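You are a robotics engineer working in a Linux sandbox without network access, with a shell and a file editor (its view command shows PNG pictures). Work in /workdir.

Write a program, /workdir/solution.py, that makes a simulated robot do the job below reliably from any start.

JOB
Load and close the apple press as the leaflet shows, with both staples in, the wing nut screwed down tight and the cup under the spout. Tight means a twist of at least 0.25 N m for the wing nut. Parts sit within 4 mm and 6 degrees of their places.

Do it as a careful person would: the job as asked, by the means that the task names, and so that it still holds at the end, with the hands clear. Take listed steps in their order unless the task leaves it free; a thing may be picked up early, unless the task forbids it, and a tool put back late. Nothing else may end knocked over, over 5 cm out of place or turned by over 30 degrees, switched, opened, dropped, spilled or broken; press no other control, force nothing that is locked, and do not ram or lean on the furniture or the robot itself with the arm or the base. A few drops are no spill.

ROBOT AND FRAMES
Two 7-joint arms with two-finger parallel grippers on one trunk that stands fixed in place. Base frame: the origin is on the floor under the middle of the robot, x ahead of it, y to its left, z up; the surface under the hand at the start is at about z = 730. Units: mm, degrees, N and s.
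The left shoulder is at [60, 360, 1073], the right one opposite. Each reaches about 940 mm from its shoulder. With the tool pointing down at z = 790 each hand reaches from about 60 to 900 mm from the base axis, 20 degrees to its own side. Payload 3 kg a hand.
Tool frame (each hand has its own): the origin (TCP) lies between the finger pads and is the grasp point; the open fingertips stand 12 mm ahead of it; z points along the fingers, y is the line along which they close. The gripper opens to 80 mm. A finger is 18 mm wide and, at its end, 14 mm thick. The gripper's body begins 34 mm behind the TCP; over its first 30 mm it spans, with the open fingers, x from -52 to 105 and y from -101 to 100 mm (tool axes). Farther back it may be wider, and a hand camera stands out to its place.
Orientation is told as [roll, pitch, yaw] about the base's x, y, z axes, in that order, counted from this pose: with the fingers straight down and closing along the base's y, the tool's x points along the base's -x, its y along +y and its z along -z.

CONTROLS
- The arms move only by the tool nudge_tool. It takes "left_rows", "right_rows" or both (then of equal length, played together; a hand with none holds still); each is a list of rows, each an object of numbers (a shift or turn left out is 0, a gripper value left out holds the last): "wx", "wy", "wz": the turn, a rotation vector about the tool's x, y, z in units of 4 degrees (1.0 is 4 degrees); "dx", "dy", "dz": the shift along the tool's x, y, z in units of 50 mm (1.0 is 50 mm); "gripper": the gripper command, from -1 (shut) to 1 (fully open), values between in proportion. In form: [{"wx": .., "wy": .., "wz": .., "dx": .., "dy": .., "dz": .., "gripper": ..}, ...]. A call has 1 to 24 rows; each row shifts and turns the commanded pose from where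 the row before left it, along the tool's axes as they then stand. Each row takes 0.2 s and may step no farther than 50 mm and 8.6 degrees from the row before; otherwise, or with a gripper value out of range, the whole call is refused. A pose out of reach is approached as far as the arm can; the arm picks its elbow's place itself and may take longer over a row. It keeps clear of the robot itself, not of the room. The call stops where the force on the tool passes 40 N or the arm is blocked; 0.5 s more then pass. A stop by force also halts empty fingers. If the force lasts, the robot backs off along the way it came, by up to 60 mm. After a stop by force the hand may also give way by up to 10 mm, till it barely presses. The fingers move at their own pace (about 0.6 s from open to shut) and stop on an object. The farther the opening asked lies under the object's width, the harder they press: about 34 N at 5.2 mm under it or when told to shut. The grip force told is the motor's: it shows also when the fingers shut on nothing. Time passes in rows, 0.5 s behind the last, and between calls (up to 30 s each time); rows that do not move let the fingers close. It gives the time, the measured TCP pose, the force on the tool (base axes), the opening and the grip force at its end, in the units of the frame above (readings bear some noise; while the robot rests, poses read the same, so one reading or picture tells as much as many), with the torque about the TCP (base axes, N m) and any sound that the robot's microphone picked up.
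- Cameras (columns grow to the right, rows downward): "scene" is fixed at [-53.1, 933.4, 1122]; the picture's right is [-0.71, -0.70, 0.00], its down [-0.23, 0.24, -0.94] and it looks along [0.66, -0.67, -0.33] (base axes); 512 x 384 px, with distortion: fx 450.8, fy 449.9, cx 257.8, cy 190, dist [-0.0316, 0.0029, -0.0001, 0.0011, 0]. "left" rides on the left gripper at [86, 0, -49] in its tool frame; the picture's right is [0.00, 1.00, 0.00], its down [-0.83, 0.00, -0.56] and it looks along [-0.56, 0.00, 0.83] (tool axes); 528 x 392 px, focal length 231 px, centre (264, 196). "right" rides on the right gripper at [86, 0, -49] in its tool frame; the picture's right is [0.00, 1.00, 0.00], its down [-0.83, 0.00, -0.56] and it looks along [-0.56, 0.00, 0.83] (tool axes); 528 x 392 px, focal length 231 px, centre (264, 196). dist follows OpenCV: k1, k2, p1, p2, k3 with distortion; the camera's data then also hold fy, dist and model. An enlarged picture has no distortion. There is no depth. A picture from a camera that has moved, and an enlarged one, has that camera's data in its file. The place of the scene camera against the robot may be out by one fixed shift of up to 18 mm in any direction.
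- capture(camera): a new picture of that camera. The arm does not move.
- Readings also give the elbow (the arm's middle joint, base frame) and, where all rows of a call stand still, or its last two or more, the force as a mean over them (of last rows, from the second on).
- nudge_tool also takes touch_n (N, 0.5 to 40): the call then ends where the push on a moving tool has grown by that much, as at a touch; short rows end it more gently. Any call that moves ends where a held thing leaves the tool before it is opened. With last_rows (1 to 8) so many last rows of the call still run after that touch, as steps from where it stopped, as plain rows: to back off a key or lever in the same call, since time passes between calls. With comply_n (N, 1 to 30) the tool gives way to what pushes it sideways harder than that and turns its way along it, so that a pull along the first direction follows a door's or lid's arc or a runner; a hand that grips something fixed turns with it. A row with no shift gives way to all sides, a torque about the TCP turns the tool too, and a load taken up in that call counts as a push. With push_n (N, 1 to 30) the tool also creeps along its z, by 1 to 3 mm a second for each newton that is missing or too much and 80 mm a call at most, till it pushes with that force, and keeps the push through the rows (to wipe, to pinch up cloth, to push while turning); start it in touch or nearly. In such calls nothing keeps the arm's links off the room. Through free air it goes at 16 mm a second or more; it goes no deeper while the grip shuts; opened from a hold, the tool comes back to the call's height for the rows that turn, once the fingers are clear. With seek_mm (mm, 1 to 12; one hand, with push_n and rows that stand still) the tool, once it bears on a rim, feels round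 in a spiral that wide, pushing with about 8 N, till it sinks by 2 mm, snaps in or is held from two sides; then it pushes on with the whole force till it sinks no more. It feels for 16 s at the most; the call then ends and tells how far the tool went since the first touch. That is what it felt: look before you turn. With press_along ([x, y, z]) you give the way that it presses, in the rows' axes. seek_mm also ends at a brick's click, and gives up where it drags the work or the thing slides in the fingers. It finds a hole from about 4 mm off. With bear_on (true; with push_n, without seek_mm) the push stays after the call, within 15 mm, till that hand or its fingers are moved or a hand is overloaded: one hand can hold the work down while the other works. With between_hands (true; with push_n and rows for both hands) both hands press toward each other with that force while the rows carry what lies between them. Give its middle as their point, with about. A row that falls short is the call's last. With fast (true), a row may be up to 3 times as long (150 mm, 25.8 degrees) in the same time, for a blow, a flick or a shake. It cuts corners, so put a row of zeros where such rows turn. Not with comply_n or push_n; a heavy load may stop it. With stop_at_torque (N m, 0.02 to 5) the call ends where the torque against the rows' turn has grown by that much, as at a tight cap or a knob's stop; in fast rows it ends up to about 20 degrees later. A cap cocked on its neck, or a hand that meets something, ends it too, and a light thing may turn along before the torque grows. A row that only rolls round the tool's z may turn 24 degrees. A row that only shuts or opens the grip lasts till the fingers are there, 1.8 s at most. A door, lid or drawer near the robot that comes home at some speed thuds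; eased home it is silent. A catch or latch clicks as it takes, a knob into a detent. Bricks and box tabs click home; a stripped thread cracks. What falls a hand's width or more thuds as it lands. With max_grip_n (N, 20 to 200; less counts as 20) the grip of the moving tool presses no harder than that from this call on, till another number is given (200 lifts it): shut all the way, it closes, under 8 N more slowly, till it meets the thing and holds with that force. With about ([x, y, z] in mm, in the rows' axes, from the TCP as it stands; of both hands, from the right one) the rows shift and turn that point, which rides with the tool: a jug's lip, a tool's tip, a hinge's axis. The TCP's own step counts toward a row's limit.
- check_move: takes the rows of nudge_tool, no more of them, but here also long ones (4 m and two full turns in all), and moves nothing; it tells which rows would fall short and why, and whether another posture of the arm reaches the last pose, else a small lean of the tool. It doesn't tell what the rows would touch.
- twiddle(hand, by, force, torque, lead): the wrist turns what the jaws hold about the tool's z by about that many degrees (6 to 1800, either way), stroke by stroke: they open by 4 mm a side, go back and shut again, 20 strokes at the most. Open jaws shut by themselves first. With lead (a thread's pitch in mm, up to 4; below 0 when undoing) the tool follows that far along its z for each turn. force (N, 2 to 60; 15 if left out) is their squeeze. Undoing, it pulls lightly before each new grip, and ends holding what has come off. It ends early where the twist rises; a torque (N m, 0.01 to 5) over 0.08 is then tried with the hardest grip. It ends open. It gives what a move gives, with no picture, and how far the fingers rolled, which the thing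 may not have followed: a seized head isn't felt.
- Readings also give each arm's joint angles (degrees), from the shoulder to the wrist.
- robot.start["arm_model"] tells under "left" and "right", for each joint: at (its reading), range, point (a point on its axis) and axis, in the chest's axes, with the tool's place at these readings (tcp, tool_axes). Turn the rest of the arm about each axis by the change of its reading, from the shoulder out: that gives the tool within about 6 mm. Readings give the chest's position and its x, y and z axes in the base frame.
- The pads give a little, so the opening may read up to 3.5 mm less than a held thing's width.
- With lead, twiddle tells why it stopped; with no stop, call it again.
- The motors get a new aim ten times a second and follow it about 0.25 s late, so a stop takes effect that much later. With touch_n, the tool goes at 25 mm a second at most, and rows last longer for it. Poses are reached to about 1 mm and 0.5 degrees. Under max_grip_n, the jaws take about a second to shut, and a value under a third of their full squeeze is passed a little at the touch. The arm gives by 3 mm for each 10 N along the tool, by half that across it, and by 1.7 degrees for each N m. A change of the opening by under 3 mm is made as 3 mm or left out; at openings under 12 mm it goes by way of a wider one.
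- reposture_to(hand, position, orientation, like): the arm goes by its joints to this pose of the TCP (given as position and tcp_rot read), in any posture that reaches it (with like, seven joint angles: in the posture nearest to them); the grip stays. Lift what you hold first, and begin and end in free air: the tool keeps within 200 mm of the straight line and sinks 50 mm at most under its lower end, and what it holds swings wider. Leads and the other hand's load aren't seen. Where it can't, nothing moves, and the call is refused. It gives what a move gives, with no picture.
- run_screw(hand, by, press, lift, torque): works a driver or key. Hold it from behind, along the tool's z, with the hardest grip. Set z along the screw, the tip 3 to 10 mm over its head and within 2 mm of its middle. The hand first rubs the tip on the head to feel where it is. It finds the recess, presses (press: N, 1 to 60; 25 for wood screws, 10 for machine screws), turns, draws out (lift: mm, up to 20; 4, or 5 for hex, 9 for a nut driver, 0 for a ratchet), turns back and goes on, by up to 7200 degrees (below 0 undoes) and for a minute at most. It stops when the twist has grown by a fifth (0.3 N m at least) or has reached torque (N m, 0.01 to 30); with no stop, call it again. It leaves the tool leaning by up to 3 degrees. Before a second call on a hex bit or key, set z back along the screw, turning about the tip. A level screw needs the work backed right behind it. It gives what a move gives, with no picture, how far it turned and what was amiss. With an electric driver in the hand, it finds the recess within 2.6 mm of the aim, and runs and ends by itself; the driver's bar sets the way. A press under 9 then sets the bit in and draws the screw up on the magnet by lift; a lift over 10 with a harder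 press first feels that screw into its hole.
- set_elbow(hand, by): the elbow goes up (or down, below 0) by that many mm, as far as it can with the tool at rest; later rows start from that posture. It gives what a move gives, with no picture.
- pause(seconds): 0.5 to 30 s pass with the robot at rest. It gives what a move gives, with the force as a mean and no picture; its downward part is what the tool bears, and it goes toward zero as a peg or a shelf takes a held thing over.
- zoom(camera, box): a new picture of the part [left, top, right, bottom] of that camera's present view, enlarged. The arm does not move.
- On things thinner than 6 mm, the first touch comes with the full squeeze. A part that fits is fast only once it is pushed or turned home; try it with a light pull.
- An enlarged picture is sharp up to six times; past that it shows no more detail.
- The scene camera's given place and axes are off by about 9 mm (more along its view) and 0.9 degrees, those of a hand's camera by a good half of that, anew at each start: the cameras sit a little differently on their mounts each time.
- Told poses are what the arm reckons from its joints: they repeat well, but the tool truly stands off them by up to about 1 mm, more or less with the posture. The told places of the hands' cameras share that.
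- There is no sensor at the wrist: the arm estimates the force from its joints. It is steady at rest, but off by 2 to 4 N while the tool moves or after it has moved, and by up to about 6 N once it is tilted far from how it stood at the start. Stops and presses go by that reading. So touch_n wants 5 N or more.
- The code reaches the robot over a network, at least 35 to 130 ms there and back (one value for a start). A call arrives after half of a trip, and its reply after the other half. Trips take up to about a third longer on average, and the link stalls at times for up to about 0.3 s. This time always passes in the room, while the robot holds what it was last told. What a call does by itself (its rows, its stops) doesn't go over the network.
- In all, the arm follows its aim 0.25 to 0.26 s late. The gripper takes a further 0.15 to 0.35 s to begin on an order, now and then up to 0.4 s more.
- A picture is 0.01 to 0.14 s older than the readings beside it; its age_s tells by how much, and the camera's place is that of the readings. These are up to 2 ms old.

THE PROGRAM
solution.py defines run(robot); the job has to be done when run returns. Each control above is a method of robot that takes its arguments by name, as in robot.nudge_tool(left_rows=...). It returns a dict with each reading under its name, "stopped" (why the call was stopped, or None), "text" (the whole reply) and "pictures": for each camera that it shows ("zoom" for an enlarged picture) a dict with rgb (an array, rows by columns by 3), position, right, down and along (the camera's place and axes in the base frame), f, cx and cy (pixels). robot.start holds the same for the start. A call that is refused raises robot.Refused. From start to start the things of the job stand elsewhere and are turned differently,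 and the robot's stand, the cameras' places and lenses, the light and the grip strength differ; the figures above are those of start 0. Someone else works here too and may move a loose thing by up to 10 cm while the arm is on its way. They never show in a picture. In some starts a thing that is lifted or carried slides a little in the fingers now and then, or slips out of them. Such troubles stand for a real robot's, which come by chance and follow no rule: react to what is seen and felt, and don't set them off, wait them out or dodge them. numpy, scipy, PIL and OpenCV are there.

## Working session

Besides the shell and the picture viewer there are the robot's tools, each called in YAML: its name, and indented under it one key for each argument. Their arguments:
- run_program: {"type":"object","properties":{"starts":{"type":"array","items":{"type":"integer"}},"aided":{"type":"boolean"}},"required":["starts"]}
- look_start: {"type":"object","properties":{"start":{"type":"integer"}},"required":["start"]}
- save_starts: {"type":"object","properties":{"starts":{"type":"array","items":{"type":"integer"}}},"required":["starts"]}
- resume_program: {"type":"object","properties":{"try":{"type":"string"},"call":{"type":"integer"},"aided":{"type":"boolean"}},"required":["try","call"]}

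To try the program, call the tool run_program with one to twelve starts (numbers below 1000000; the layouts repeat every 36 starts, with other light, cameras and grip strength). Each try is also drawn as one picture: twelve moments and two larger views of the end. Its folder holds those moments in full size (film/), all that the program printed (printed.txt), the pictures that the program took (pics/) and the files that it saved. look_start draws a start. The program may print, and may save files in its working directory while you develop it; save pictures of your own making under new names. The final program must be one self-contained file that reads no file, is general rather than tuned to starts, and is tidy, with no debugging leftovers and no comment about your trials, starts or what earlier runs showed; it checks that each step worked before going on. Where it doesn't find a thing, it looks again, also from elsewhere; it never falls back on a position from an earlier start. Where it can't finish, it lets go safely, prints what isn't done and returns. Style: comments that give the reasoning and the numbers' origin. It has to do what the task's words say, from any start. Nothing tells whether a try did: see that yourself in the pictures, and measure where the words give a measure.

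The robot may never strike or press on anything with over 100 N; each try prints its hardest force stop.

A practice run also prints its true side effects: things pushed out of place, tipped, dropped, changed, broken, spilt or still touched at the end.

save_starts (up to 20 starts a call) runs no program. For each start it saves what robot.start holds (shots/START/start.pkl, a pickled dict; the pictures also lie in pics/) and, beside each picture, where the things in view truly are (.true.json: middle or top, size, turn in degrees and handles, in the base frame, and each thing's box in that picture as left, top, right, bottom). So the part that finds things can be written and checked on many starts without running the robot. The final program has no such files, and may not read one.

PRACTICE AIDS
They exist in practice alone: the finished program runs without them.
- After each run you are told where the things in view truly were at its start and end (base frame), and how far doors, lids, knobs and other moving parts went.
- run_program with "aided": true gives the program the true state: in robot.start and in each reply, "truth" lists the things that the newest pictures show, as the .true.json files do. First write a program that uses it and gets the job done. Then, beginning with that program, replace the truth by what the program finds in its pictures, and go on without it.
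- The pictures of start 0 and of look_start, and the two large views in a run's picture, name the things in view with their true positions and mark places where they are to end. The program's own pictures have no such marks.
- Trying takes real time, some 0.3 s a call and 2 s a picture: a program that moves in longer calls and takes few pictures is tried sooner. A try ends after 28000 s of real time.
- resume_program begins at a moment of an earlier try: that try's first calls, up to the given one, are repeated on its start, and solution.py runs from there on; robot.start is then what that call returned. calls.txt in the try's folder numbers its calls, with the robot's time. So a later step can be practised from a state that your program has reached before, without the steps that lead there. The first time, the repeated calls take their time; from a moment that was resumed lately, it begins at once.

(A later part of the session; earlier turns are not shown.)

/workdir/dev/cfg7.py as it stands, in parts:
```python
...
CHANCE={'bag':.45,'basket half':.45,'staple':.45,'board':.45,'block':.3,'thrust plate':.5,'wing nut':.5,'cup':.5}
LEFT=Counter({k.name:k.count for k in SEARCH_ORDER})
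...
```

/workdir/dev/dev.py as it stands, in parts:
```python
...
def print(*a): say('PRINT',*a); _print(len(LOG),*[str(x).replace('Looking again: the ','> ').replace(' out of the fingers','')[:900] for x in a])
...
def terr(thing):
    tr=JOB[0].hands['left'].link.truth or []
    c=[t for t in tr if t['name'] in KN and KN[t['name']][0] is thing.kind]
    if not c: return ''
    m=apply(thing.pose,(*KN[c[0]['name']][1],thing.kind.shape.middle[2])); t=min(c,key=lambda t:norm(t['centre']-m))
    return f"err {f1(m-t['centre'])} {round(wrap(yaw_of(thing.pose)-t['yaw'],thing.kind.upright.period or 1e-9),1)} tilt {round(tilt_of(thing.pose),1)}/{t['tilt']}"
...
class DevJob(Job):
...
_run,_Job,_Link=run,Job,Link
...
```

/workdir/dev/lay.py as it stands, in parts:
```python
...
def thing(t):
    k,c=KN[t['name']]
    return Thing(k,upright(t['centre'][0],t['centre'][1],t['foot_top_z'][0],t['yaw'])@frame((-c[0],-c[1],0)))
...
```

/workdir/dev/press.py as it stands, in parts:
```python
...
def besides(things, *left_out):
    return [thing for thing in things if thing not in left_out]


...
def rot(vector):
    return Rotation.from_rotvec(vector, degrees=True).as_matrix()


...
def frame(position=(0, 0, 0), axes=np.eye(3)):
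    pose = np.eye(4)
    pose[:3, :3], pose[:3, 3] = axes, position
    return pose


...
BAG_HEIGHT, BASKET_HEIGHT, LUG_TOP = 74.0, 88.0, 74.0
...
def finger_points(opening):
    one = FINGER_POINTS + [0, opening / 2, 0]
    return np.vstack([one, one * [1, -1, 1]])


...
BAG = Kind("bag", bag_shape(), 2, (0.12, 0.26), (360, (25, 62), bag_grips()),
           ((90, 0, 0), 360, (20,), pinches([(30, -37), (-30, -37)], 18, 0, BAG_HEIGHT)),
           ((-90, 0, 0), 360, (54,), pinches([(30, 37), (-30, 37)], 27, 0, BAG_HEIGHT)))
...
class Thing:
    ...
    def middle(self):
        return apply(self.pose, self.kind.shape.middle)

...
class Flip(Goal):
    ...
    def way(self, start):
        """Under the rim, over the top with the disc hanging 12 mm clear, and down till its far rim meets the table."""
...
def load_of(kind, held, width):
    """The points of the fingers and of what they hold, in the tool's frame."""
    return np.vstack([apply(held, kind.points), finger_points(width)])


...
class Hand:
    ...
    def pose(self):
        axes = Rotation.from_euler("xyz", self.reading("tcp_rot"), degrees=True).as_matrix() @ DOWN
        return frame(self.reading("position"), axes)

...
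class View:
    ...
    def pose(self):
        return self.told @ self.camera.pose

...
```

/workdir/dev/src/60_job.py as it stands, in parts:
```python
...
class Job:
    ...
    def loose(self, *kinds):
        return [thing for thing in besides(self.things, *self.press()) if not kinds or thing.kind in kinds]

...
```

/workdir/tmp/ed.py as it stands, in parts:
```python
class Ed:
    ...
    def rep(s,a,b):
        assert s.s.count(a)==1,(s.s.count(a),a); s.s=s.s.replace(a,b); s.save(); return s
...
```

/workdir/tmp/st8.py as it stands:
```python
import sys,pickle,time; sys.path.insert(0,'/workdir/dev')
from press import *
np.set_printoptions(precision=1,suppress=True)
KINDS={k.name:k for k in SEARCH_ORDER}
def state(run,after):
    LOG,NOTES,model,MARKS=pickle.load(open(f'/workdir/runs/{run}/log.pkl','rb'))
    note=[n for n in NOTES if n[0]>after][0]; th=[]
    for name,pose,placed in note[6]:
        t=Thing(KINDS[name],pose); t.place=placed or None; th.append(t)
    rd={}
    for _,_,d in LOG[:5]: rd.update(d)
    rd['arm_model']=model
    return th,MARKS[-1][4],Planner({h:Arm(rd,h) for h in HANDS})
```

resume_program:
  try: "067_start365"
  call: 332
  aided: true

```text
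start 365: the program ran to its end; ended at 856 s after 118 calls; force stops 0; side effects: none; picture: runs/069_start365/film.png
truly, at the start (base frame, mm): press stand middle [554.0, 282.0, 854.0], turned -87.0 degrees; basket half middle [339.0, 667.0, 774.0], turned 100.0 degrees; pomace bag middle [838.0, 520.0, 767.0], turned 18.0 degrees; press board middle [642.0, 12.0, 744.0], turned -97.0 degrees; basket staple middle [578.0, 765.0, 764.0], turned -98.0 degrees; press block middle [542.0, 26.0, 741.0], turned -143.0 degrees; press block middle [396.0, -179.0, 741.0], turned 113.0 degrees; basket half middle [641.0, 588.0, 774.0], turned -103.0 degrees; pomace bag middle [827.0, 705.0, 767.0], turned -97.0 degrees; press board middle [755.0, 22.0, 744.0], turned -89.0 degrees; basket staple middle [517.0, 774.0, 764.0], turned -98.0 degrees; press block middle [362.0, 54.0, 741.0], turned 34.0 degrees; press block middle [547.0, -113.0, 741.0], turned -173.0 degrees; thrust plate middle [656.0, -151.0, 740.0], turned -125.0 degrees; juice cup middle [591.0, 859.0, 752.0], turned -90.0 degrees; wing nut middle [804.0, -211.0, 745.0], turned -74.0 degrees
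truly, at the end (base frame, mm): press stand middle [554.0, 282.0, 854.0], turned -87.0 degrees; basket half middle [507.0, 318.0, 850.0], turned 93.0 degrees; pomace bag middle [507.0, 318.0, 847.0], turned 93.0 degrees; press board middle [642.0, 12.0, 744.0], turned -97.0 degrees; basket staple middle [546.0, 416.0, 880.0], turned -86.0 degrees; press block middle [542.0, 26.0, 741.0], turned -143.0 degrees; press block middle [396.0, -179.0, 741.0], turned 113.0 degrees; basket half middle [595.0, 324.0, 850.0], turned -86.0 degrees; pomace bag middle [596.0, 325.0, 847.0], turned -87.0 degrees; press board middle [755.0, 22.0, 744.0], turned -89.0 degrees; basket staple middle [557.0, 225.0, 880.0], turned 93.0 degrees; press block middle [362.0, 54.0, 741.0], turned 34.0 degrees; press block middle [547.0, -113.0, 741.0], turned -173.0 degrees; thrust plate middle [656.0, -151.0, 740.0], turned -125.0 degrees; juice cup middle [591.0, 859.0, 752.0], turned -90.0 degrees; wing nut middle [804.0, -211.0, 745.0], turned -74.0 degrees
18 the staple has been moved to where a grip fits
117 repo ok [270.0, -620.0, 1088.0] [-46.0, -40.0, -5.0, 153.0, -3.0, 67.0, -78.0] [-44.0, -40.0, -6.0, 153.0, -4.0, 67.0, -77.0]
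118 ['board', 'block', 'block', 'thrust plate', 'wing nut', 'cup']
```

```bash
cd /workdir/tmp && python3 - <<'EOF'
from ed import Ed
Ed('40').rep('''        return load_of(self.thing.kind, self.held, self.width) if self.thing else finger_points(80)
''','''        """The points of the fingers and of what they hold; empty fingers also get the room to open."""
        if self.thing:
            return load_of(self.thing.kind, self.held, self.width)
        return np.vstack([finger_points(self.width), finger_points(80)])
''')
Ed('60').rep('''        for found in self.loose(thing.kind) if isinstance(trouble, Unseen) else ():
            if norm(found.middle() - thing.middle()) < 10:
                # It is there after all, as nearly as a poor fit tells; so next time a fainter outline will do.
                found.clearness = 0.7 * thing.clearness
''','''        for found in besides(self.loose(thing.kind), *others):
            if found.kind is BAG and found.rocks and found.pose[:3, 0] @ thing.pose[:3, 0] < 0:
                # A bag's top and bottom look alike; one that has tipped over most likely still points the same way.
                found.pose = found.pose @ frame((0, 0, BAG_HEIGHT), rot([0, 180, 0]))
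            if isinstance(trouble, Unseen) and norm(found.middle() - thing.middle()) < 10:
                # It is there after all, as nearly as a poor fit tells; so next time a fainter outline will do.
                found.clearness = 0.7 * thing.clearness
''')
EOF
cd .. && grep -n "def besides" -A4 dev/src/*.py && grep -n "\.load()" dev/src/*.py && sed -n '/    def look_around/,/    def support_of/p' dev/src/60_job.py
cat > dev/x9.py <<'EOF'

CHANCE['bag']=1.0; LEFT['bag']=4
_und=_Job.undone
def undone(self):
    u=_und(self)
    return u if u and u[0][0].kind is BAG else []
_Job.undone=undone
_la=DevJob.look_around
def look_around(self,trouble):
    _la(self,trouble)
    for b in self.loose(BAG):
        if b.rocks: print('tipped',terr(b))
DevJob.look_around=look_around
EOF
./dev/build.sh dev/dev.py dev/cfg7.py dev/x9.py
```

```text
dev/src/10_geometry.py:60:def besides(things, *left_out):
dev/src/10_geometry.py-61-    return [thing for thing in things if thing not in left_out]
dev/src/10_geometry.py-62-
dev/src/10_geometry.py-63-
dev/src/10_geometry.py-64-# ---------------------------------------------------------------- frames and solids
dev/src/60_job.py:101:        arm, load, relief = hand.arm, hand.load(), self.relief(hand)
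dev/src/60_job.py:125:        points = np.vstack([HOUSING_POINTS, hand.load()])
dev/src/60_job.py:139:        _, way, _ = hand.arm.best_way(hand.joints, hand.pose, [gate], self.relief(hand), hand.load())
    def look_around(self, trouble):
        """Looks from several sides at the thing that a trouble was about, or at where it was last."""
        thing, others = trouble.thing, besides(self.things, trouble.thing)
        lost = isinstance(trouble, Lost) and thing in self.loose()
        if lost:
            # The hand keeps clear of where it would have come down.
            thing.pose = shifted(thing.pose, z=-max(Relief(others).clearance([thing.pose], thing.kind.points, 0)[0], 0))
        try:
            views = self.tour(*self.planner.viewpoints(thing.middle(), Relief(self.things)))
        finally:
            self.things = others if lost else self.things
        if views:
            self.recognise(views, thing.middle()[:2] + [[-NEARBY], [NEARBY]])
        for found in besides(self.loose(thing.kind), *others):
            if found.kind is BAG and found.rocks and found.pose[:3, 0] @ thing.pose[:3, 0] < 0:
                # A bag's top and bottom look alike; one that has tipped over most likely still points the same way.
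                found.pose = found.pose @ frame((0, 0, BAG_HEIGHT), rot([0, 180, 0]))
            if isinstance(trouble, Unseen) and norm(found.middle() - thing.middle()) < 10:
                # It is there after all, as nearly as a poor fit tells; so next time a fainter outline will do.
                found.clearness = 0.7 * thing.clearness

    def support_of(self, views, thing, least=25):
```

run_program:
  starts: [336,337,338,339,340,341]
  aided: true

```text
start 336: the program ran to its end; ended at 874 s after 435 calls; force stops 0; side effects: none; picture: runs/070_start336/film.png
truly, at the start (base frame, mm): press stand middle [503.0, 180.0, 854.0], turned -88.0 degrees; basket half middle [407.0, 496.0, 774.0], turned -111.0 degrees; pomace bag middle [797.0, 346.0, 767.0], turned -152.0 degrees; press board middle [569.0, -124.0, 744.0], turned -97.0 degrees; basket staple middle [649.0, 676.0, 764.0], turned -80.0 degrees; press block middle [496.0, -5.0, 741.0], turned -95.0 degrees; press block middle [432.0, -205.0, 741.0], turned -112.0 degrees; basket half middle [618.0, 496.0, 774.0], turned -81.0 degrees; pomace bag middle [791.0, 676.0, 767.0], turned 23.0 degrees; press board middle [692.0, -75.0, 744.0], turned -94.0 degrees; basket staple middle [588.0, 665.0, 764.0], turned -80.0 degrees; press block middle [723.0, 146.0, 741.0], turned -52.0 degrees; press block middle [439.0, -63.0, 741.0], turned -77.0 degrees; thrust plate middle [642.0, -349.0, 740.0], turned -24.0 degrees; juice cup middle [471.0, 744.0, 752.0], turned -107.0 degrees; wing nut middle [780.0, -231.0, 745.0], turned -82.0 degrees
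truly, at the end (base frame, mm): press stand middle [503.0, 180.0, 854.0], turned -88.0 degrees; basket half middle [402.0, 500.0, 774.0], turned -114.0 degrees; pomace bag middle [545.0, 222.0, 847.0], turned -88.0 degrees; press board middle [569.0, -124.0, 744.0], turned -97.0 degrees; basket staple middle [649.0, 676.0, 764.0], turned -80.0 degrees; press block middle [496.0, -5.0, 741.0], turned -95.0 degrees; press block middle [432.0, -205.0, 741.0], turned -112.0 degrees; basket half middle [620.0, 497.0, 774.0], turned -79.0 degrees; pomace bag middle [456.0, 218.0, 847.0], turned 92.0 degrees; press board middle [692.0, -75.0, 744.0], turned -94.0 degrees; basket staple middle [588.0, 665.0, 764.0], turned -80.0 degrees; press block middle [439.0, -63.0, 741.0], turned -77.0 degrees; thrust plate middle [642.0, -349.0, 740.0], turned -24.0 degrees; juice cup middle [471.0, 744.0, 752.0], turned -107.0 degrees; wing nut middle [780.0, -231.0, 745.0], turned -82.0 degrees
65 > bag was DROPPED.
81 tipped err [-1.3, -0.1, -1.9] -5.7 tilt 88.5/90
103 > bag was DROPPED.
121 tipped err [-1.4, -0.1, -0.7] -5.7 tilt 88.9/90
121 tipped err [-0.9, 0.5, -1.3] 174.9 tilt 87.8/90
143 > bag was DROPPED.
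176 tipped err [-1.4, -0.1, 0.1] -5.7 tilt 88.9/90
176 tipped err [-0.6, -0.2, -1.2] 174.8 tilt 89.2/90
197 > bag was DROPPED.
231 tipped err [-1.4, -0.1, 0.1] -5.7 tilt 88.9/90
231 tipped err [-0.4, -0.3, -1.4] 4.8 tilt 89.3/90
307 > bag has been moved to where a grip fits.
330 tipped err [-0.6, -1.3, -1.1] -5.1 tilt 88.8/90
344 > bag has been moved to where a grip fits.
365 tipped err [-1.2, -1.1, -1.0] -5.2 tilt 90.0/90
435 The press is loaded and closed, the wing nut is tight and the cup is under the spout.

start 337: the program ran to its end; ended at 931 s after 457 calls; force stops 0; side effects: none; picture: runs/070_start337/film.png
truly, at the start (base frame, mm): press stand middle [492.0, 273.0, 854.0], turned -172.0 degrees; basket half middle [467.0, 490.0, 774.0], turned 7.0 degrees; pomace bag middle [833.0, 315.0, 767.0], turned 3.0 degrees; press board middle [689.0, -18.0, 744.0], turned -84.0 degrees; basket staple middle [631.0, 757.0, 764.0], turned -72.0 degrees; press block middle [571.0, 18.0, 741.0], turned -107.0 degrees; press block middle [760.0, 225.0, 741.0], turned -118.0 degrees; basket half middle [702.0, 532.0, 774.0], turned 92.0 degrees; pomace bag middle [858.0, 569.0, 767.0], turned 107.0 degrees; press board middle [791.0, -26.0, 744.0], turned -84.0 degrees; basket staple middle [573.0, 738.0, 764.0], turned -72.0 degrees; press block middle [436.0, 70.0, 741.0], turned 150.0 degrees; press block middle [506.0, -202.0, 741.0], turned -160.0 degrees; thrust plate middle [689.0, -184.0, 740.0], turned -12.0 degrees; juice cup middle [541.0, 652.0, 752.0], turned -107.0 degrees; wing nut middle [809.0, -188.0, 745.0], turned -85.0 degrees
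truly, at the end (base frame, mm): press stand middle [491.0, 273.0, 854.0], turned -172.0 degrees; basket half middle [467.0, 490.0, 774.0], turned 7.0 degrees; pomace bag middle [537.0, 237.0, 847.0], turned 9.0 degrees; press board middle [689.0, -18.0, 744.0], turned -84.0 degrees; basket staple middle [631.0, 757.0, 764.0], turned -72.0 degrees; press block middle [571.0, 18.0, 741.0], turned -107.0 degrees; press block middle [758.0, 222.0, 741.0], turned -113.0 degrees; basket half middle [720.0, 549.0, 774.0], turned 103.0 degrees; pomace bag middle [525.0, 322.0, 847.0], turned -172.0 degrees; press board middle [791.0, -26.0, 744.0], turned -84.0 degrees; basket staple middle [573.0, 738.0, 764.0], turned -72.0 degrees; press block middle [436.0, 70.0, 741.0], turned 150.0 degrees; press block middle [506.0, -202.0, 741.0], turned -160.0 degrees; thrust plate middle [689.0, -184.0, 740.0], turned -12.0 degrees; juice cup middle [541.0, 652.0, 752.0], turned -107.0 degrees; wing nut middle [809.0, -188.0, 745.0], turned -85.0 degrees
65 > bag was DROPPED.
91 > bag does not show where it was.
128 > bag was DROPPED.
167 > bag was DROPPED.
210 > bag was DROPPED.
236 tipped err [-0.4, 0.2, -1.2] 174.8 tilt 89.7/90
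325 > bag slipped.
346 tipped err [-0.4, -0.2, -1.1] 4.7 tilt 90.4/90
363 > bag has been moved to where a grip fits.
392 tipped err [-0.4, -0.0, -1.0] 174.6 tilt 90.0/90
456 The press is loaded and closed, the wing nut is tight and the cup is under the spout.

start 338: the program ran to its end; ended at 661 s after 343 calls; force stops 0; side effects: none; picture: runs/070_start338/film.png
truly, at the start (base frame, mm): press stand middle [613.0, 201.0, 854.0], turned -90.0 degrees; basket half middle [457.0, 495.0, 774.0], turned 56.0 degrees; pomace bag middle [853.0, 317.0, 767.0], turned 138.0 degrees; press board middle [585.0, -82.0, 744.0], turned -123.0 degrees; basket staple middle [665.0, 660.0, 764.0], turned -80.0 degrees; press block middle [523.0, -272.0, 741.0], turned -50.0 degrees; press block middle [393.0, -166.0, 741.0], turned -67.0 degrees; basket half middle [624.0, 488.0, 774.0], turned -94.0 degrees; pomace bag middle [826.0, 575.0, 767.0], turned 154.0 degrees; press board middle [721.0, -53.0, 744.0], turned -98.0 degrees; basket staple middle [604.0, 649.0, 764.0], turned -80.0 degrees; press block middle [441.0, 180.0, 741.0], turned -11.0 degrees; press block middle [318.0, 52.0, 741.0], turned 2.0 degrees; thrust plate middle [655.0, -225.0, 740.0], turned -90.0 degrees; juice cup middle [533.0, 756.0, 752.0], turned -13.0 degrees; wing nut middle [748.0, -266.0, 745.0], turned -79.0 degrees
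truly, at the end (base frame, mm): press stand middle [613.0, 201.0, 854.0], turned -90.0 degrees; basket half middle [457.0, 495.0, 774.0], turned 56.0 degrees; pomace bag middle [570.0, 241.0, 847.0], turned 89.0 degrees; press board middle [585.0, -82.0, 744.0], turned -123.0 degrees; basket staple middle [665.0, 660.0, 764.0], turned -80.0 degrees; press block middle [523.0, -272.0, 741.0], turned -50.0 degrees; press block middle [393.0, -166.0, 741.0], turned -67.0 degrees; basket half middle [624.0, 489.0, 774.0], turned -94.0 degrees; pomace bag middle [658.0, 241.0, 847.0], turned 89.0 degrees; press board middle [721.0, -53.0, 744.0], turned -98.0 degrees; basket staple middle [604.0, 649.0, 764.0], turned -80.0 degrees; press block middle [441.0, 180.0, 741.0], turned -11.0 degrees; press block middle [318.0, 52.0, 741.0], turned 2.0 degrees; thrust plate middle [655.0, -225.0, 740.0], turned -90.0 degrees; juice cup middle [533.0, 756.0, 752.0], turned -13.0 degrees; wing nut middle [748.0, -266.0, 745.0], turned -79.0 degrees
64 > bag was DROPPED.
98 > bag was DROPPED.
115 tipped err [0.0, 0.0, 0.1] 179.1 tilt 90.0/90
134 > bag was DROPPED.
158 tipped err [-0.1, 0.2, 0.1] 179.7 tilt 90.0/90
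178 > bag was DROPPED.
199 tipped err [-0.7, -0.3, 0.1] 179.7 tilt 90.0/90
343 The press is loaded and closed, the wing nut is tight and the cup is under the spout.

start 339: the program ran to its end; ended at 782 s after 397 calls; force stops 0; side effects: none; picture: runs/070_start339/film.png
truly, at the start (base frame, mm): press stand middle [597.0, 98.0, 854.0], turned -172.0 degrees; basket half middle [577.0, 390.0, 774.0], turned -96.0 degrees; pomace bag middle [879.0, 299.0, 767.0], turned -108.0 degrees; press board middle [692.0, -123.0, 744.0], turned -87.0 degrees; basket staple middle [615.0, 579.0, 764.0], turned -91.0 degrees; press block middle [467.0, -81.0, 741.0], turned -69.0 degrees; press block middle [552.0, -190.0, 741.0], turned -180.0 degrees; basket half middle [683.0, 380.0, 774.0], turned -90.0 degrees; pomace bag middle [820.0, 498.0, 767.0], turned -171.0 degrees; press board middle [791.0, -203.0, 744.0], turned -83.0 degrees; basket staple middle [553.0, 579.0, 764.0], turned -91.0 degrees; press block middle [608.0, -322.0, 741.0], turned -45.0 degrees; press block middle [396.0, -290.0, 741.0], turned -45.0 degrees; thrust plate middle [720.0, -388.0, 740.0], turned 176.0 degrees; juice cup middle [394.0, 386.0, 752.0], turned 19.0 degrees; wing nut middle [805.0, -368.0, 745.0], turned -86.0 degrees
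truly, at the end (base frame, mm): press stand middle [596.0, 98.0, 854.0], turned -172.0 degrees; basket half middle [577.0, 390.0, 774.0], turned -96.0 degrees; pomace bag middle [642.0, 59.0, 847.0], turned -172.0 degrees; press board middle [692.0, -123.0, 744.0], turned -87.0 degrees; basket staple middle [615.0, 579.0, 764.0], turned -91.0 degrees; press block middle [467.0, -81.0, 741.0], turned -69.0 degrees; press block middle [552.0, -190.0, 741.0], turned -180.0 degrees; basket half middle [683.0, 381.0, 774.0], turned -90.0 degrees; pomace bag middle [629.0, 146.0, 847.0], turned -172.0 degrees; press board middle [791.0, -203.0, 744.0], turned -83.0 degrees; basket staple middle [553.0, 579.0, 764.0], turned -91.0 degrees; press block middle [608.0, -322.0, 741.0], turned -45.0 degrees; press block middle [396.0, -290.0, 741.0], turned -45.0 degrees; thrust plate middle [720.0, -388.0, 740.0], turned 176.0 degrees; juice cup middle [394.0, 386.0, 752.0], turned 19.0 degrees; wing nut middle [805.0, -368.0, 745.0], turned -86.0 degrees
65 > bag was DROPPED.
87 tipped err [-0.7, 0.6, -1.0] -5.6 tilt 89.4/90
107 > bag was DROPPED.
127 tipped err [-0.8, 0.6, -0.7] -5.6 tilt 89.4/90
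148 > bag was DROPPED.
165 tipped err [-1.2, 0.4, -0.7] -5.6 tilt 89.2/90
187 > bag was DROPPED.
207 tipped err [-1.1, 0.4, -0.7] -5.2 tilt 88.8/90
285 > bag has been moved to where a grip fits.
301 tipped err [-1.1, 0.2, -0.7] 174.5 tilt 87.6/90
397 The press is loaded and closed, the wing nut is tight and the cup is under the spout.

start 340: the program ran to its end; ended at 611 s after 309 calls; force stops 0; side effects: none; picture: runs/070_start340/film.png
truly, at the start (base frame, mm): press stand middle [493.0, 189.0, 854.0], turned -4.0 degrees; basket half middle [391.0, 553.0, 774.0], turned -61.0 degrees; pomace bag middle [864.0, 296.0, 767.0], turned 133.0 degrees; press board middle [697.0, -42.0, 744.0], turned -90.0 degrees; basket staple middle [639.0, 627.0, 764.0], turned -73.0 degrees; press block middle [571.0, 25.0, 741.0], turned -79.0 degrees; press block middle [491.0, -219.0, 741.0], turned -73.0 degrees; basket half middle [653.0, 444.0, 774.0], turned -98.0 degrees; pomace bag middle [781.0, 676.0, 767.0], turned -95.0 degrees; press board middle [806.0, 10.0, 744.0], turned -80.0 degrees; basket staple middle [580.0, 608.0, 764.0], turned -73.0 degrees; press block middle [570.0, -63.0, 741.0], turned -90.0 degrees; press block middle [465.0, -67.0, 741.0], turned -176.0 degrees; thrust plate middle [647.0, -263.0, 740.0], turned 129.0 degrees; juice cup middle [860.0, 508.0, 752.0], turned -104.0 degrees; wing nut middle [795.0, -236.0, 745.0], turned 99.0 degrees
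truly, at the end (base frame, mm): press stand middle [493.0, 189.0, 854.0], turned -4.0 degrees; basket half middle [391.0, 553.0, 774.0], turned -61.0 degrees; pomace bag middle [455.0, 235.0, 847.0], turned -4.0 degrees; press board middle [697.0, -42.0, 744.0], turned -90.0 degrees; basket staple middle [639.0, 627.0, 764.0], turned -73.0 degrees; press block middle [571.0, 25.0, 741.0], turned -79.0 degrees; press block middle [491.0, -219.0, 741.0], turned -73.0 degrees; basket half middle [627.0, 431.0, 774.0], turned -93.0 degrees; pomace bag middle [450.0, 149.0, 847.0], turned -4.0 degrees; press board middle [806.0, 10.0, 744.0], turned -80.0 degrees; basket staple middle [580.0, 608.0, 764.0], turned -73.0 degrees; press block middle [570.0, -63.0, 741.0], turned -90.0 degrees; press block middle [465.0, -67.0, 741.0], turned -176.0 degrees; thrust plate middle [647.0, -263.0, 740.0], turned 129.0 degrees; juice cup middle [860.0, 508.0, 752.0], turned -104.0 degrees; wing nut middle [795.0, -236.0, 745.0], turned 99.0 degrees
64 > bag was DROPPED.
100 > bag was DROPPED.
117 tipped err [1.0, -1.0, -1.7] 174.5 tilt 89.3/90
122 > bag does not show where it was.
140 tipped err [0.4, -0.9, -0.8] 174.3 tilt 89.8/90
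159 > bag was DROPPED.
176 tipped err [0.6, -0.5, -1.0] 174.5 tilt 90.1/90
192 > bag was DROPPED.
209 tipped err [0.3, -0.4, -1.1] 174.3 tilt 90.3/90
309 The press is loaded and closed, the wing nut is tight and the cup is under the spout.

start 341: the program ran to its end; ended at 603 s after 257 calls; force stops 0; side effects: none; picture: runs/070_start341/film.png
truly, at the start (base frame, mm): press stand middle [440.0, 110.0, 854.0], turned -175.0 degrees; basket half middle [451.0, 368.0, 774.0], turned -136.0 degrees; pomace bag middle [782.0, 223.0, 767.0], turned 82.0 degrees; press board middle [660.0, -121.0, 744.0], turned -91.0 degrees; basket staple middle [666.0, 563.0, 764.0], turned -66.0 degrees; press block middle [340.0, -86.0, 741.0], turned 95.0 degrees; press block middle [440.0, -311.0, 741.0], turned -88.0 degrees; basket half middle [630.0, 371.0, 774.0], turned -98.0 degrees; pomace bag middle [869.0, 540.0, 767.0], turned 123.0 degrees; press board middle [749.0, -137.0, 744.0], turned -90.0 degrees; basket staple middle [610.0, 537.0, 764.0], turned -66.0 degrees; press block middle [564.0, -93.0, 741.0], turned -37.0 degrees; press block middle [389.0, -145.0, 741.0], turned -89.0 degrees; thrust plate middle [673.0, 59.0, 740.0], turned 9.0 degrees; juice cup middle [534.0, 672.0, 752.0], turned -129.0 degrees; wing nut middle [654.0, -340.0, 745.0], turned -61.0 degrees
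truly, at the end (base frame, mm): press stand middle [440.0, 110.0, 854.0], turned -175.0 degrees; basket half middle [451.0, 368.0, 774.0], turned -136.0 degrees; pomace bag middle [479.0, 164.0, 846.0], turned 0.0 degrees; press board middle [660.0, -121.0, 744.0], turned -91.0 degrees; basket staple middle [666.0, 563.0, 764.0], turned -66.0 degrees; press block middle [340.0, -86.0, 741.0], turned 95.0 degrees; press block middle [440.0, -311.0, 741.0], turned -88.0 degrees; basket half middle [630.0, 371.0, 774.0], turned -98.0 degrees; pomace bag middle [869.0, 540.0, 767.0], turned 123.0 degrees; press board middle [749.0, -137.0, 744.0], turned -90.0 degrees; basket staple middle [610.0, 537.0, 764.0], turned -66.0 degrees; press block middle [564.0, -93.0, 741.0], turned -37.0 degrees; press block middle [389.0, -145.0, 741.0], turned -89.0 degrees; thrust plate middle [673.0, 59.0, 740.0], turned 9.0 degrees; juice cup middle [534.0, 672.0, 752.0], turned -129.0 degrees; wing nut middle [654.0, -340.0, 745.0], turned -61.0 degrees
63 > bag was DROPPED.
106 > bag was DROPPED.
126 tipped err [2.5, -1.0, -1.5] -179.0 tilt 110.2/70
126 Looking again: no grip brings the bag to where it has to go.
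147 tipped err [1.4, -0.1, -1.0] -179.1 tilt 110.5/70
147 Looking again: no grip brings the bag to where it has to go.
164 tipped err [1.3, -0.3, -0.8] -179.2 tilt 110.7/70
164 Looking again: no grip brings the bag to where it has to go.
181 tipped err [1.3, -0.2, -0.6] -179.4 tilt 110.6/70
181 Looking again: no grip brings the bag to where it has to go.
199 tipped err [1.4, -0.1, -0.6] -179.5 tilt 110.6/70
199 Looking again: no grip brings the bag to where it has to go.
216 tipped err [1.2, -0.2, -0.6] -179.6 tilt 110.6/70
216 Looking again: no grip brings the bag to where it has to go.
233 tipped err [1.1, -0.2, -0.7] -179.6 tilt 110.7/70
233 Looking again: no grip brings the bag to where it has to go.
251 tipped err [1.3, -0.2, -0.6] -179.7 tilt 110.7/70
251 Giving up: the bag does not get into its place.
257 Not done, since these are not in place: bag, bag, basket half, basket half, staple, staple, board, board, block, block, block, block, thrust plate, wing nut, cup.
```

```bash
cd /workdir && grep -v "misfit\|loc stand" runs/070_start339/dev.txt | sed -n '/^187/,/^33/p' | cut -c1-220; echo; grep -v "misfit\|loc stand" runs/070_start341/dev.txt | sed -n '/^9[0-9]/,/^164/p' | cut -c1-220; ls runs/070_start341/pics | tr '\n' ' '; cat tmp/ar7.py | head -30; cat tmp/pp.py
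```

```text
187 PRINT Looking again: the bag was DROPPED.
190 look around bag [767.0, 255.0, 871.0]
207    find bag 24 s [(np.float64(1.15), 0, [806.0, 208.0, 767.0], 'err [-1.4, 0.3, 0.2] -0.4 tilt 0.0/0')]
207 missing []
207 PRINT tipped err [-1.1, 0.4, -0.7] -5.2 tilt 88.8/90
207 == bag rest 0 left lean 0 roll 0 skew 4 cost 5.8 TABLE [806.0, 208.0, 767.0] grip [-44.0, 36.0, 66.0] t 427.7
215      loc bag 0.86 166 by [-0.0, -0.6, 0.0] 0.1 err [-1.4, -0.3, 0.2] -0.5 tilt 0.0/0
215      loc bag 0.81 187 by [0.6, -0.1, 0.0] 0.6 err [-0.4, 0.3, 0.0] -5.8 tilt 88.5/90
215      loc bag 0.81 187 by [-0.1, -0.2, 0.2] 0.4 err [-0.5, 0.1, 0.2] -5.7 tilt 88.1/90
218      loc bag 0.79 210 by [1.0, 0.9, 0.0] 0.0 err [-0.4, 0.6, 0.2] -0.5 tilt 0.0/0
219      grasp left w 47.2 of 43.0 off 0.4 F [1.7, 1.6, 1.2]
228      lower True [0.4, 0.5, 0.1] w 47.2 F [1.4, -2.2, -5.7]
233      loc bag 0.83 358 by [-0.1, 1.5, 0.0] 0.5 err [-1.0, 0.3, 0.2] -0.5 tilt 0.0/0
233 == bag rest 0 left lean -15 roll 0.0 skew 0 cost 1.8 place [374.0, 560.0, 767.0] grip [-26.0, 42.0, 60.0] t 488.5
239      loc bag 0.89 152 by [-0.1, 0.0, 0.0] 0.2 err [-1.1, 0.3, 0.2] -0.3 tilt 0.0/0
245      loc bag 0.69 166 by [0.5, 0.2, 0.0] 0.2 err [-0.6, 0.6, 0.2] -0.0 tilt 0.0/0
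246      grasp left w 56.0 of 55.0 off 0.6 F [0.3, -1.0, -1.9]
248      held bag 0.7 156 by [-0.6, 0.2, 0.5] 0.6 err [-0.7, -0.6, 0.2] 0.0 tilt 0.5/0
254      held bag 0.68 155 by [0.6, 0.3, -0.2] 0.4 err [-0.4, 0.8, 0.0] 0.5 tilt 0.2/1
256      held bag 0.68 157 by [0.1, 0.1, -0.0] 0.2 err [-0.2, 0.7, 0.8] -0.2 tilt 0.1/0
259      lower True [-0.0, 0.1, 0.3] w 56.0 F [0.9, -3.2, -3.7]
264      loc bag 0.82 244 by [-0.7, -0.8, -0.0] 0.8 err [-1.1, 0.3, 0.2] 0.7 tilt 0.0/0
264      loc bag 0.83 242 by [-0.3, -0.2, -0.0] 0.7 err [-1.4, 0.1, 0.2] 0.8 tilt 0.7/0
264      loc bag 0.82 244 by [-0.1, -0.0, 0.0] 0.0 err [-1.2, 0.3, 0.2] 0.7 tilt 0.0/0
264      loc bag 0.82 242 by [-0.3, -0.2, -0.0] 0.8 err [-1.5, 0.1, 0.2] 0.7 tilt 0.8/0
264 == bag rest 2 left lean 0 roll 0.0 skew 0 cost 8.9 DRAG [87.0, 49.0] [754.0, 293.0, 759.0] grip [4.0, -1.0, 38.0] t 540.8
276      loc bag 0.74 176 by [-0.1, -0.3, -0.8] 0.7 err [-0.6, -0.0, -0.7] -5.3 tilt 88.9/90
276      loc bag 0.83 175 by [0.5, -0.1, -0.4] 2.5 err [-0.1, -0.1, -1.0] -6.5 tilt 91.3/90
282      loc bag 0.61 130 by [0.8, -0.4, -0.3] 0.9 err [0.2, -0.4, -1.0] -5.7 tilt 89.8/90
285 PRINT Looking again: the bag has been moved to where a grip fits.
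288 look around bag [841.0, 343.0, 759.0]
301    find bag 11 s [(np.float64(1.09), 2, [841.0, 342.0, 759.0], 'err [-1.1, 0.2, -0.7] 174.5 tilt 87.6/90')]
301 missing []
301 PRINT tipped err [-1.1, 0.2, -0.7] 174.5 tilt 87.6/90
301 == bag rest 2 left lean 0 roll 0 skew 0 cost 5.4 TABLE [841.0, 342.0, 760.0] grip [-30.0, 33.0, 37.0] t 605.5
307      loc bag 0.73 233 by [0.2, 0.1, -0.8] 0.1 err [-0.9, 0.3, -0.4] 174.5 tilt 87.7/90
307      loc bag 0.73 233 by [0.1, -0.2, -0.1] 0.8 err [-0.8, 0.1, -0.5] 174.4 tilt 88.5/90
313      loc bag 0.97 119 by [0.7, -0.5, 0.0] 0.2 err [-0.2, -0.2, -0.4] 174.3 tilt 87.8/90
314      grasp left w 74.5 of 74.0 off 0.4 F [1.5, -0.9, -0.2]
316      held bag 0.96 122 by [0.2, -0.1, 0.2] 0.3 err [-0.5, 0.1, -0.0] 174.4 tilt 87.3/90
322      held bag 0.94 127 by [0.0, -0.1, -0.5] 0.2 err [-0.1, -0.4, 0.4] -179.7 tilt 90.3/88
327      lower True [-0.4, 0.7, 0.4] w 74.5 F [0.9, -1.8, -3.7]
332      loc bag 0.35 494 by [-3.1, -3.0, 0.0] 2.1 err [-5.1, -6.0, -0.4] 177.9 tilt 90.0/90

93      loc bag 0.83 164 by [-2.2, 1.0, -0.5] 0.1 err [-0.5, 0.9, -1.8] 0.4 tilt 0.7/0
93      loc bag 0.84 164 by [-0.0, -0.5, -0.4] 1.2 err [-0.5, 0.4, -2.2] 0.5 tilt 0.6/0
99      loc bag 0.82 217 by [0.5, -0.1, 1.0] 0.2 err [0.0, 0.9, -0.7] 0.4 tilt 0.8/0
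100      grasp left w 55.8 of 55.0 off 0.4 F [-1.5, 0.1, 1.6]
102      held bag 0.8 178 by [0.2, -0.2, 0.6] 0.2 err [-0.2, 0.2, -1.0] 0.5 tilt 0.8/0
106 PRINT Looking again: the bag was DROPPED.
109 look around bag [472.0, 199.0, 902.0]
126    find bag 57 s [(np.float64(1.16), 1, [482.0, 163.0, 844.0], 'err [2.5, -1.0, -1.5] -179.0 tilt 110.2/70'), (np.float64(0.85), 1, [549.0, 159.0, 759.0], 'err [70.1, -5.1, -86.9] -86.5 tilt 90.0/70')]
126 missing []
126 PRINT tipped err [2.5, -1.0, -1.5] -179.0 tilt 110.2/70
126 PRINT Looking again: no grip brings the bag to where it has to go.
129 look around bag [482.0, 163.0, 844.0]
147 missing []
147 PRINT tipped err [1.4, -0.1, -1.0] -179.1 tilt 110.5/70
147 PRINT Looking again: no grip brings the bag to where it has to go.
150 look around bag [480.0, 164.0, 845.0]
164 missing []
000_left.json 000_left.png 000_right.json 000_right.png 000_scene.json 000_scene.png 011_right.json 011_right.png 014_right.json 014_right.png 019_right.json 019_right.png 024_right.json 024_right.png 029_right.json 029_right.png 039_left.json 039_left.png 043_left.json 043_left.png 046_left.json 046_left.png 051_left.json 051_left.png 056_left.json 056_left.png 062_left.json 062_left.png 068_left.json 068_left.png 072_left.json 072_left.png 090_right.json 090_right.png 095_right.json 095_right.png 098_right.json 098_right.png 102_right.json 102_right.png 113_left.json 113_left.png 120_left.json 120_left.png 123_left.json 123_left.png 139_right.json 139_right.png 144_right.json 144_right.png 147_right.json 147_right.png 150_right.json 150_right.png 163_left.json 163_left.png 166_left.json 166_left.png 169_left.json 169_left.png 174_left.json 174_left.png 182_left.json 182_left.png 185_left.json 185_left.png 188_left.json 188_left.png 193_left.json 193_left.png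 200_left.json 200_left.png 204_left.json 204_left.png 207_left.json 207_left.png 211_left.json 211_left.png 219_left.json 219_left.png 222_left.json 222_left.png 227_left.json 227_left.png 231_left.json 231_left.png 239_left.json 239_left.png 242_left.json 242_left.png 245_left.json 245_left.png 250_left.json 250_left.png 257_left.json 257_left.png 260_left.json 260_left.png 264_left.json 264_left.png 268_left.json 268_left.png 276_left.json 276_left.png 279_left.json 279_left.png 283_left.json 283_left.png 288_left.json 288_left.png from st8 import *
import glob,os,re
runs=sorted(d.split('/')[-1] for d in glob.glob('/workdir/runs/05[16]_start*') if '== cup' in open(d+'/dev.txt').read())
CASES=[(k,r) for k in (BAG,BASKET,STAPLE,BOARD,BLOCK,PLATE,NUT,CUP) for r in range(len(k.rests)) if (k,r)!=(STAPLE,0)]
def case(n):
    rng=np.random.default_rng(n); kind,R=CASES[n%len(CASES)]; run=runs[rng.integers(len(runs))]
    call=int(re.search(r'^(\d+) == '+kind.name,open(f'/workdir/runs/{run}/dev.txt').read(),re.M)[1])
    th,table,pl=state(run,call); stand=[t for t in th if t.kind is STAND][0]
    own=[t for t in th if t.kind is kind and not t.place]; part=own[rng.integers(len(own))]; start=part.middle(); rel=Relief(besides(th,part))
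    while True:
        xy=(start+rng.uniform(0,1.1)*(stand.pose[:3,3]-start))[:2]+rng.normal(0,70,2); part.pose=kind.rests[R].at(*xy,TABLE,rng.uniform(0,360))
        if rel.clearance([part.pose],kind.points,2)[0]>-1 and depth_in(table,part.middle())>kind.shape.radius: break
    step=[s for s in leaflet_steps() if s[0].kind is kind][0]; place=step[rng.integers(len(step))]
    return rng,run,th,table,pl,part,stand,[Goal(p,place,stand) for p in place.poses()],R,xy
if __name__=='__main__':
  for n in range(int(sys.argv[1]),int(sys.argv[2])):
    rng,run,th,table,pl,part,stand,goals,R,xy=case(n); hist=[]; t0=time.time()
    for k in range(6):
        plans=pl.choose(th,[part],goals,table)
        if not plans: hist.append('NONE'); break
        p=min(plans,key=lambda p:p.cost); g=p.goal; hist.append(f'{"Place" if g.place else type(g).__name__[:4]}{p.cost:.0f}')
        if g.place or isinstance(g,Meeting): break
        part.detours+=1
        part.pose=between(part.pose,g.at(),1-min(1,rng.uniform(0,14)/apart(part.pose,g.at())[0])) if isinstance(g,Drag) else g.at()
    print(n,part.kind.name,R,run[-3:],np.round(xy),round(norm(xy-stand.pose[:2,3])),':',*hist,f'{time.time()-t0:.0f}s',flush=True)
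# pp.py RUN cols scale name... : the program's pictures -> tmp/a.png
import sys,cv2,numpy as np,glob
run,cols,sc=sys.argv[1],int(sys.argv[2]),float(sys.argv[3]); ims=[]
for n in sys.argv[4:]:
    f=glob.glob(f'/workdir/runs/{run}/pics/{int(n):03d}_*.png')[0]; im=cv2.resize(cv2.imread(f),(int(528*sc),int(392*sc)),interpolation=cv2.INTER_AREA)
    cv2.putText(im,f.split('/')[-1][:-4],(4,16),0,0.55,(0,255,255),2); ims.append(im)
while len(ims)%cols: ims.append(0*ims[0])
cv2.imwrite('/workdir/tmp/a.png',np.vstack([np.hstack(ims[i:i+cols]) for i in range(0,len(ims),cols)]))
```

```bash
cd /workdir && python3 tmp/pp.py 070_start341 2 1.2 139 144 147 150; cat tmp/st8.py | head -30; sed -n '/^class Finder/,$p' dev/src/50_vision.py
```

```text
import sys,pickle,time; sys.path.insert(0,'/workdir/dev')
from press import *
np.set_printoptions(precision=1,suppress=True)
KINDS={k.name:k for k in SEARCH_ORDER}
def state(run,after):
    LOG,NOTES,model,MARKS=pickle.load(open(f'/workdir/runs/{run}/log.pkl','rb'))
    note=[n for n in NOTES if n[0]>after][0]; th=[]
    for name,pose,placed in note[6]:
        t=Thing(KINDS[name],pose); t.place=placed or None; th.append(t)
    rd={}
    for _,_,d in LOG[:5]: rd.update(d)
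    rd['arm_model']=model
    return th,MARKS[-1][4],Planner({h:Arm(rd,h) for h in HANDS})
class Finder:
    """Looks in some views for a kind of part besides the known things, within a window of the table."""

    STEP = 8.0  # between the heights at which a fallen part is looked for

    def __init__(self, views, kind, known, table, window):
        self.views, self.kind, self.known, self.window = views, kind, known, window
        self.depths, self.relief, self.maps = [view.depths(known) for view in views], Relief(known), {}
        grid = grid_over(window, TABLE)
        inside = cv2.fillConvexPoly(np.zeros(grid.shape[:2], np.uint8), np.int32((table - window[0]) / CELL), 1)
        self.inside = cv2.erode(inside, np.ones((7, 7)))[..., None]
        self.floor = np.float32(self.relief.under(grid, 0) - TABLE)

    def map_at(self, z):
        """The part's colour and the edges at a height above the table."""
        def layers(view, pixels):
            edges = spread_out(edges_of(sample(view.colours, pixels))[1], 1.2)
            return np.dstack([sample(view.likeness(self.kind), pixels), edges])

        z = 2 * round(z / 2)
        if z not in self.maps:
            self.maps[z] = np.float16(overhead(self.views, self.depths, layers, grid_over(self.window, TABLE + z)))
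        return np.float32(self.inside * self.maps[z])

    def guesses(self, rest, lifts, count):
        """The likeliest frames of the part in this rest, lifted off the table by one of the lifts."""
        stencils = [[stencil(self.kind, rest.at(0, 0, 0, yaw), z) for z in rest.levels] for yaw in rest.yaws]
        border, shape = len(stencils[0][0]) // 2, (len(rest.yaws), *self.floor.shape)
        # A part can only lie as high as something near it holds it up.
        highest = cv2.dilate(self.floor, cv2.getStructuringElement(cv2.MORPH_ELLIPSE, (2 * border - 9,) * 2))
        scores, heights = np.zeros(shape, np.float16), np.zeros(shape, np.float16)
        for lift in lifts:
            room, held_up = (self.floor < lift + self.STEP)[..., None], lift < highest + self.STEP / 2
            maps = [cv2.copyMakeBorder(room * self.map_at(lift + z), *[border] * 4, cv2.BORDER_CONSTANT)
                    for z in rest.levels]
            for best, height, sections in zip(scores, heights, stencils):
                score = held_up * np.mean([cv2.matchTemplate(*pair, cv2.TM_CCORR) for pair in zip(maps, sections)], 0)
                height[score > best] = lift
                np.maximum(score, best, out=best)
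        for _ in range(count):
            turn, row, column = best = np.unravel_index(scores.argmax(), scores.shape)
            x, y = self.window[0] + CELL * np.array([column, row])
            yield rest.at(x, y, TABLE + float(heights[best]), rest.yaws[turn])
            # What lies within 40 degrees and 18 mm of this guess is the same guess.
            turns = np.arange(turn - 4, turn + 5) % len(scores)
            scores[turns, max(row - 6, 0):row + 7, max(column - 6, 0):column + 7] = 0

    def level_fits(self, pose):
        guess = Thing(self.kind, pose)
        turn = 6 if guess.rest.period else 0
        search(self.views, Body([guess], level(5 + self.kind.shape.radius / 15, turn)), self.known)
        # A basket half also matches well when it is turned by one stave.
        for staves in (0, 1, -1) if guess.rest is BASKET.upright else (0,):
            thing = Thing(self.kind, guess.pose @ upright(0, 0, 0, staves * STAVE_PITCH))
            refine(self.views, [Body([thing], level(4, turn))], self.known)
            yield thing

    def free_fit(self, pose):
        thing = Thing(self.kind, pose)
        for spread in ((5, 5, 6, 14, 14, 8), (3, 3, 3, 5, 5, 4)):
            fit(self.views, Body([thing], spread), self.known)
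        return thing

    def merit(self, thing):
        """Mainly the outline's support, and the share of the surface in sight that has the right colour."""
        share, count = support(self.views, [thing], self.known)
        points = apply(thing.pose, self.kind.points)
        pixels = (view.project(points[view.sees(points, self.known, view.free)]) for view in self.views)
        colours = np.concatenate([sample(view.likeness(self.kind), seen) for view, seen in zip(self.views, pixels)])
        return share * count / (count + 15) + 0.4 * colours.sum() / (len(colours) + 1)

    def held_up(self, thing):
        """Whether the thing lies on something, and not in it."""
        gap = self.relief.clearance([thing.pose], self.kind.points, 4)[0]
        return gap < 5 and apply(thing.pose, self.kind.shape.corners)[:, 2].min() > TABLE - 5

    def face_up(self, thing):
        """A board or the plate also fits upside down, its handle or hub then hidden. The face with more edges is up."""
        def evidence(candidate):
            share, count = support(self.views, [candidate], self.known)
            return (share - 0.25) * count  # a handle's outline has a support of 0.5 or so, bare wood of under 0.1

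        if self.kind not in (BOARD, PLATE) or thing.rest is not self.kind.rests[1]:
            return thing
        over = frame((0, 0, 2 * self.kind.shape.solids[0].middle[2]), rot([0, 180, 0]))
        return max(thing, Thing(self.kind, thing.pose @ over), key=evidence)

    def candidates(self, seats, fallen):
        """Fitted parts, each with how much less it counts: a fit that is free to tilt matches more easily."""
        for pose in seats:
            thing = Thing(self.kind, pose)
            refine(self.views, [Body([thing], thing.slack(2))], self.known)
            yield thing, 0.0
        for rest in self.kind.rests if fallen else self.kind.rests[:1]:
            if rest is not STAPLE.upright:
                for pose in self.guesses(rest, [0], 4 if fallen else 2 * self.kind.count + 4):
                    yield from ((thing, 0.0) for thing in self.level_fits(pose))
            for pose in self.guesses(rest, np.arange(0, self.floor.max() + self.STEP, self.STEP), 8) if fallen else ():
                thing = self.free_fit(pose)
                lying = thing.pose @ inv(thing.rest.centred)
                is_level = tilt_of(lying) < LEVEL and abs(lying[2, 3] - TABLE) < 4
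                if is_level:
                    levelled = thing.rest.at(*lying[:2, 3], TABLE, yaw_of(lying))
                    yield from ((thing, 0.0) for thing in self.level_fits(levelled))
                if (thing.rocks or not is_level) and self.held_up(thing):
                    yield thing, 0.06

    def find(self, seats=(), fallen=False):
        """The parts in sight, the surest first: upright on the table or at one of the seats, or if fallen, anyhow."""
        ranked = [(self.merit(thing) - doubt, thing) for thing, doubt in self.candidates(seats, fallen)]
        found, least = [], FOUND - 0.15 * (self.kind is CUP)  # the white cup gains little by its colour
        for merit, thing in sorted(ranked, key=lambda pair: -pair[0]):
            if merit > least and not any(overlap(thing, other) for other in self.known + found):
                found.append(self.face_up(thing))
        return found
```

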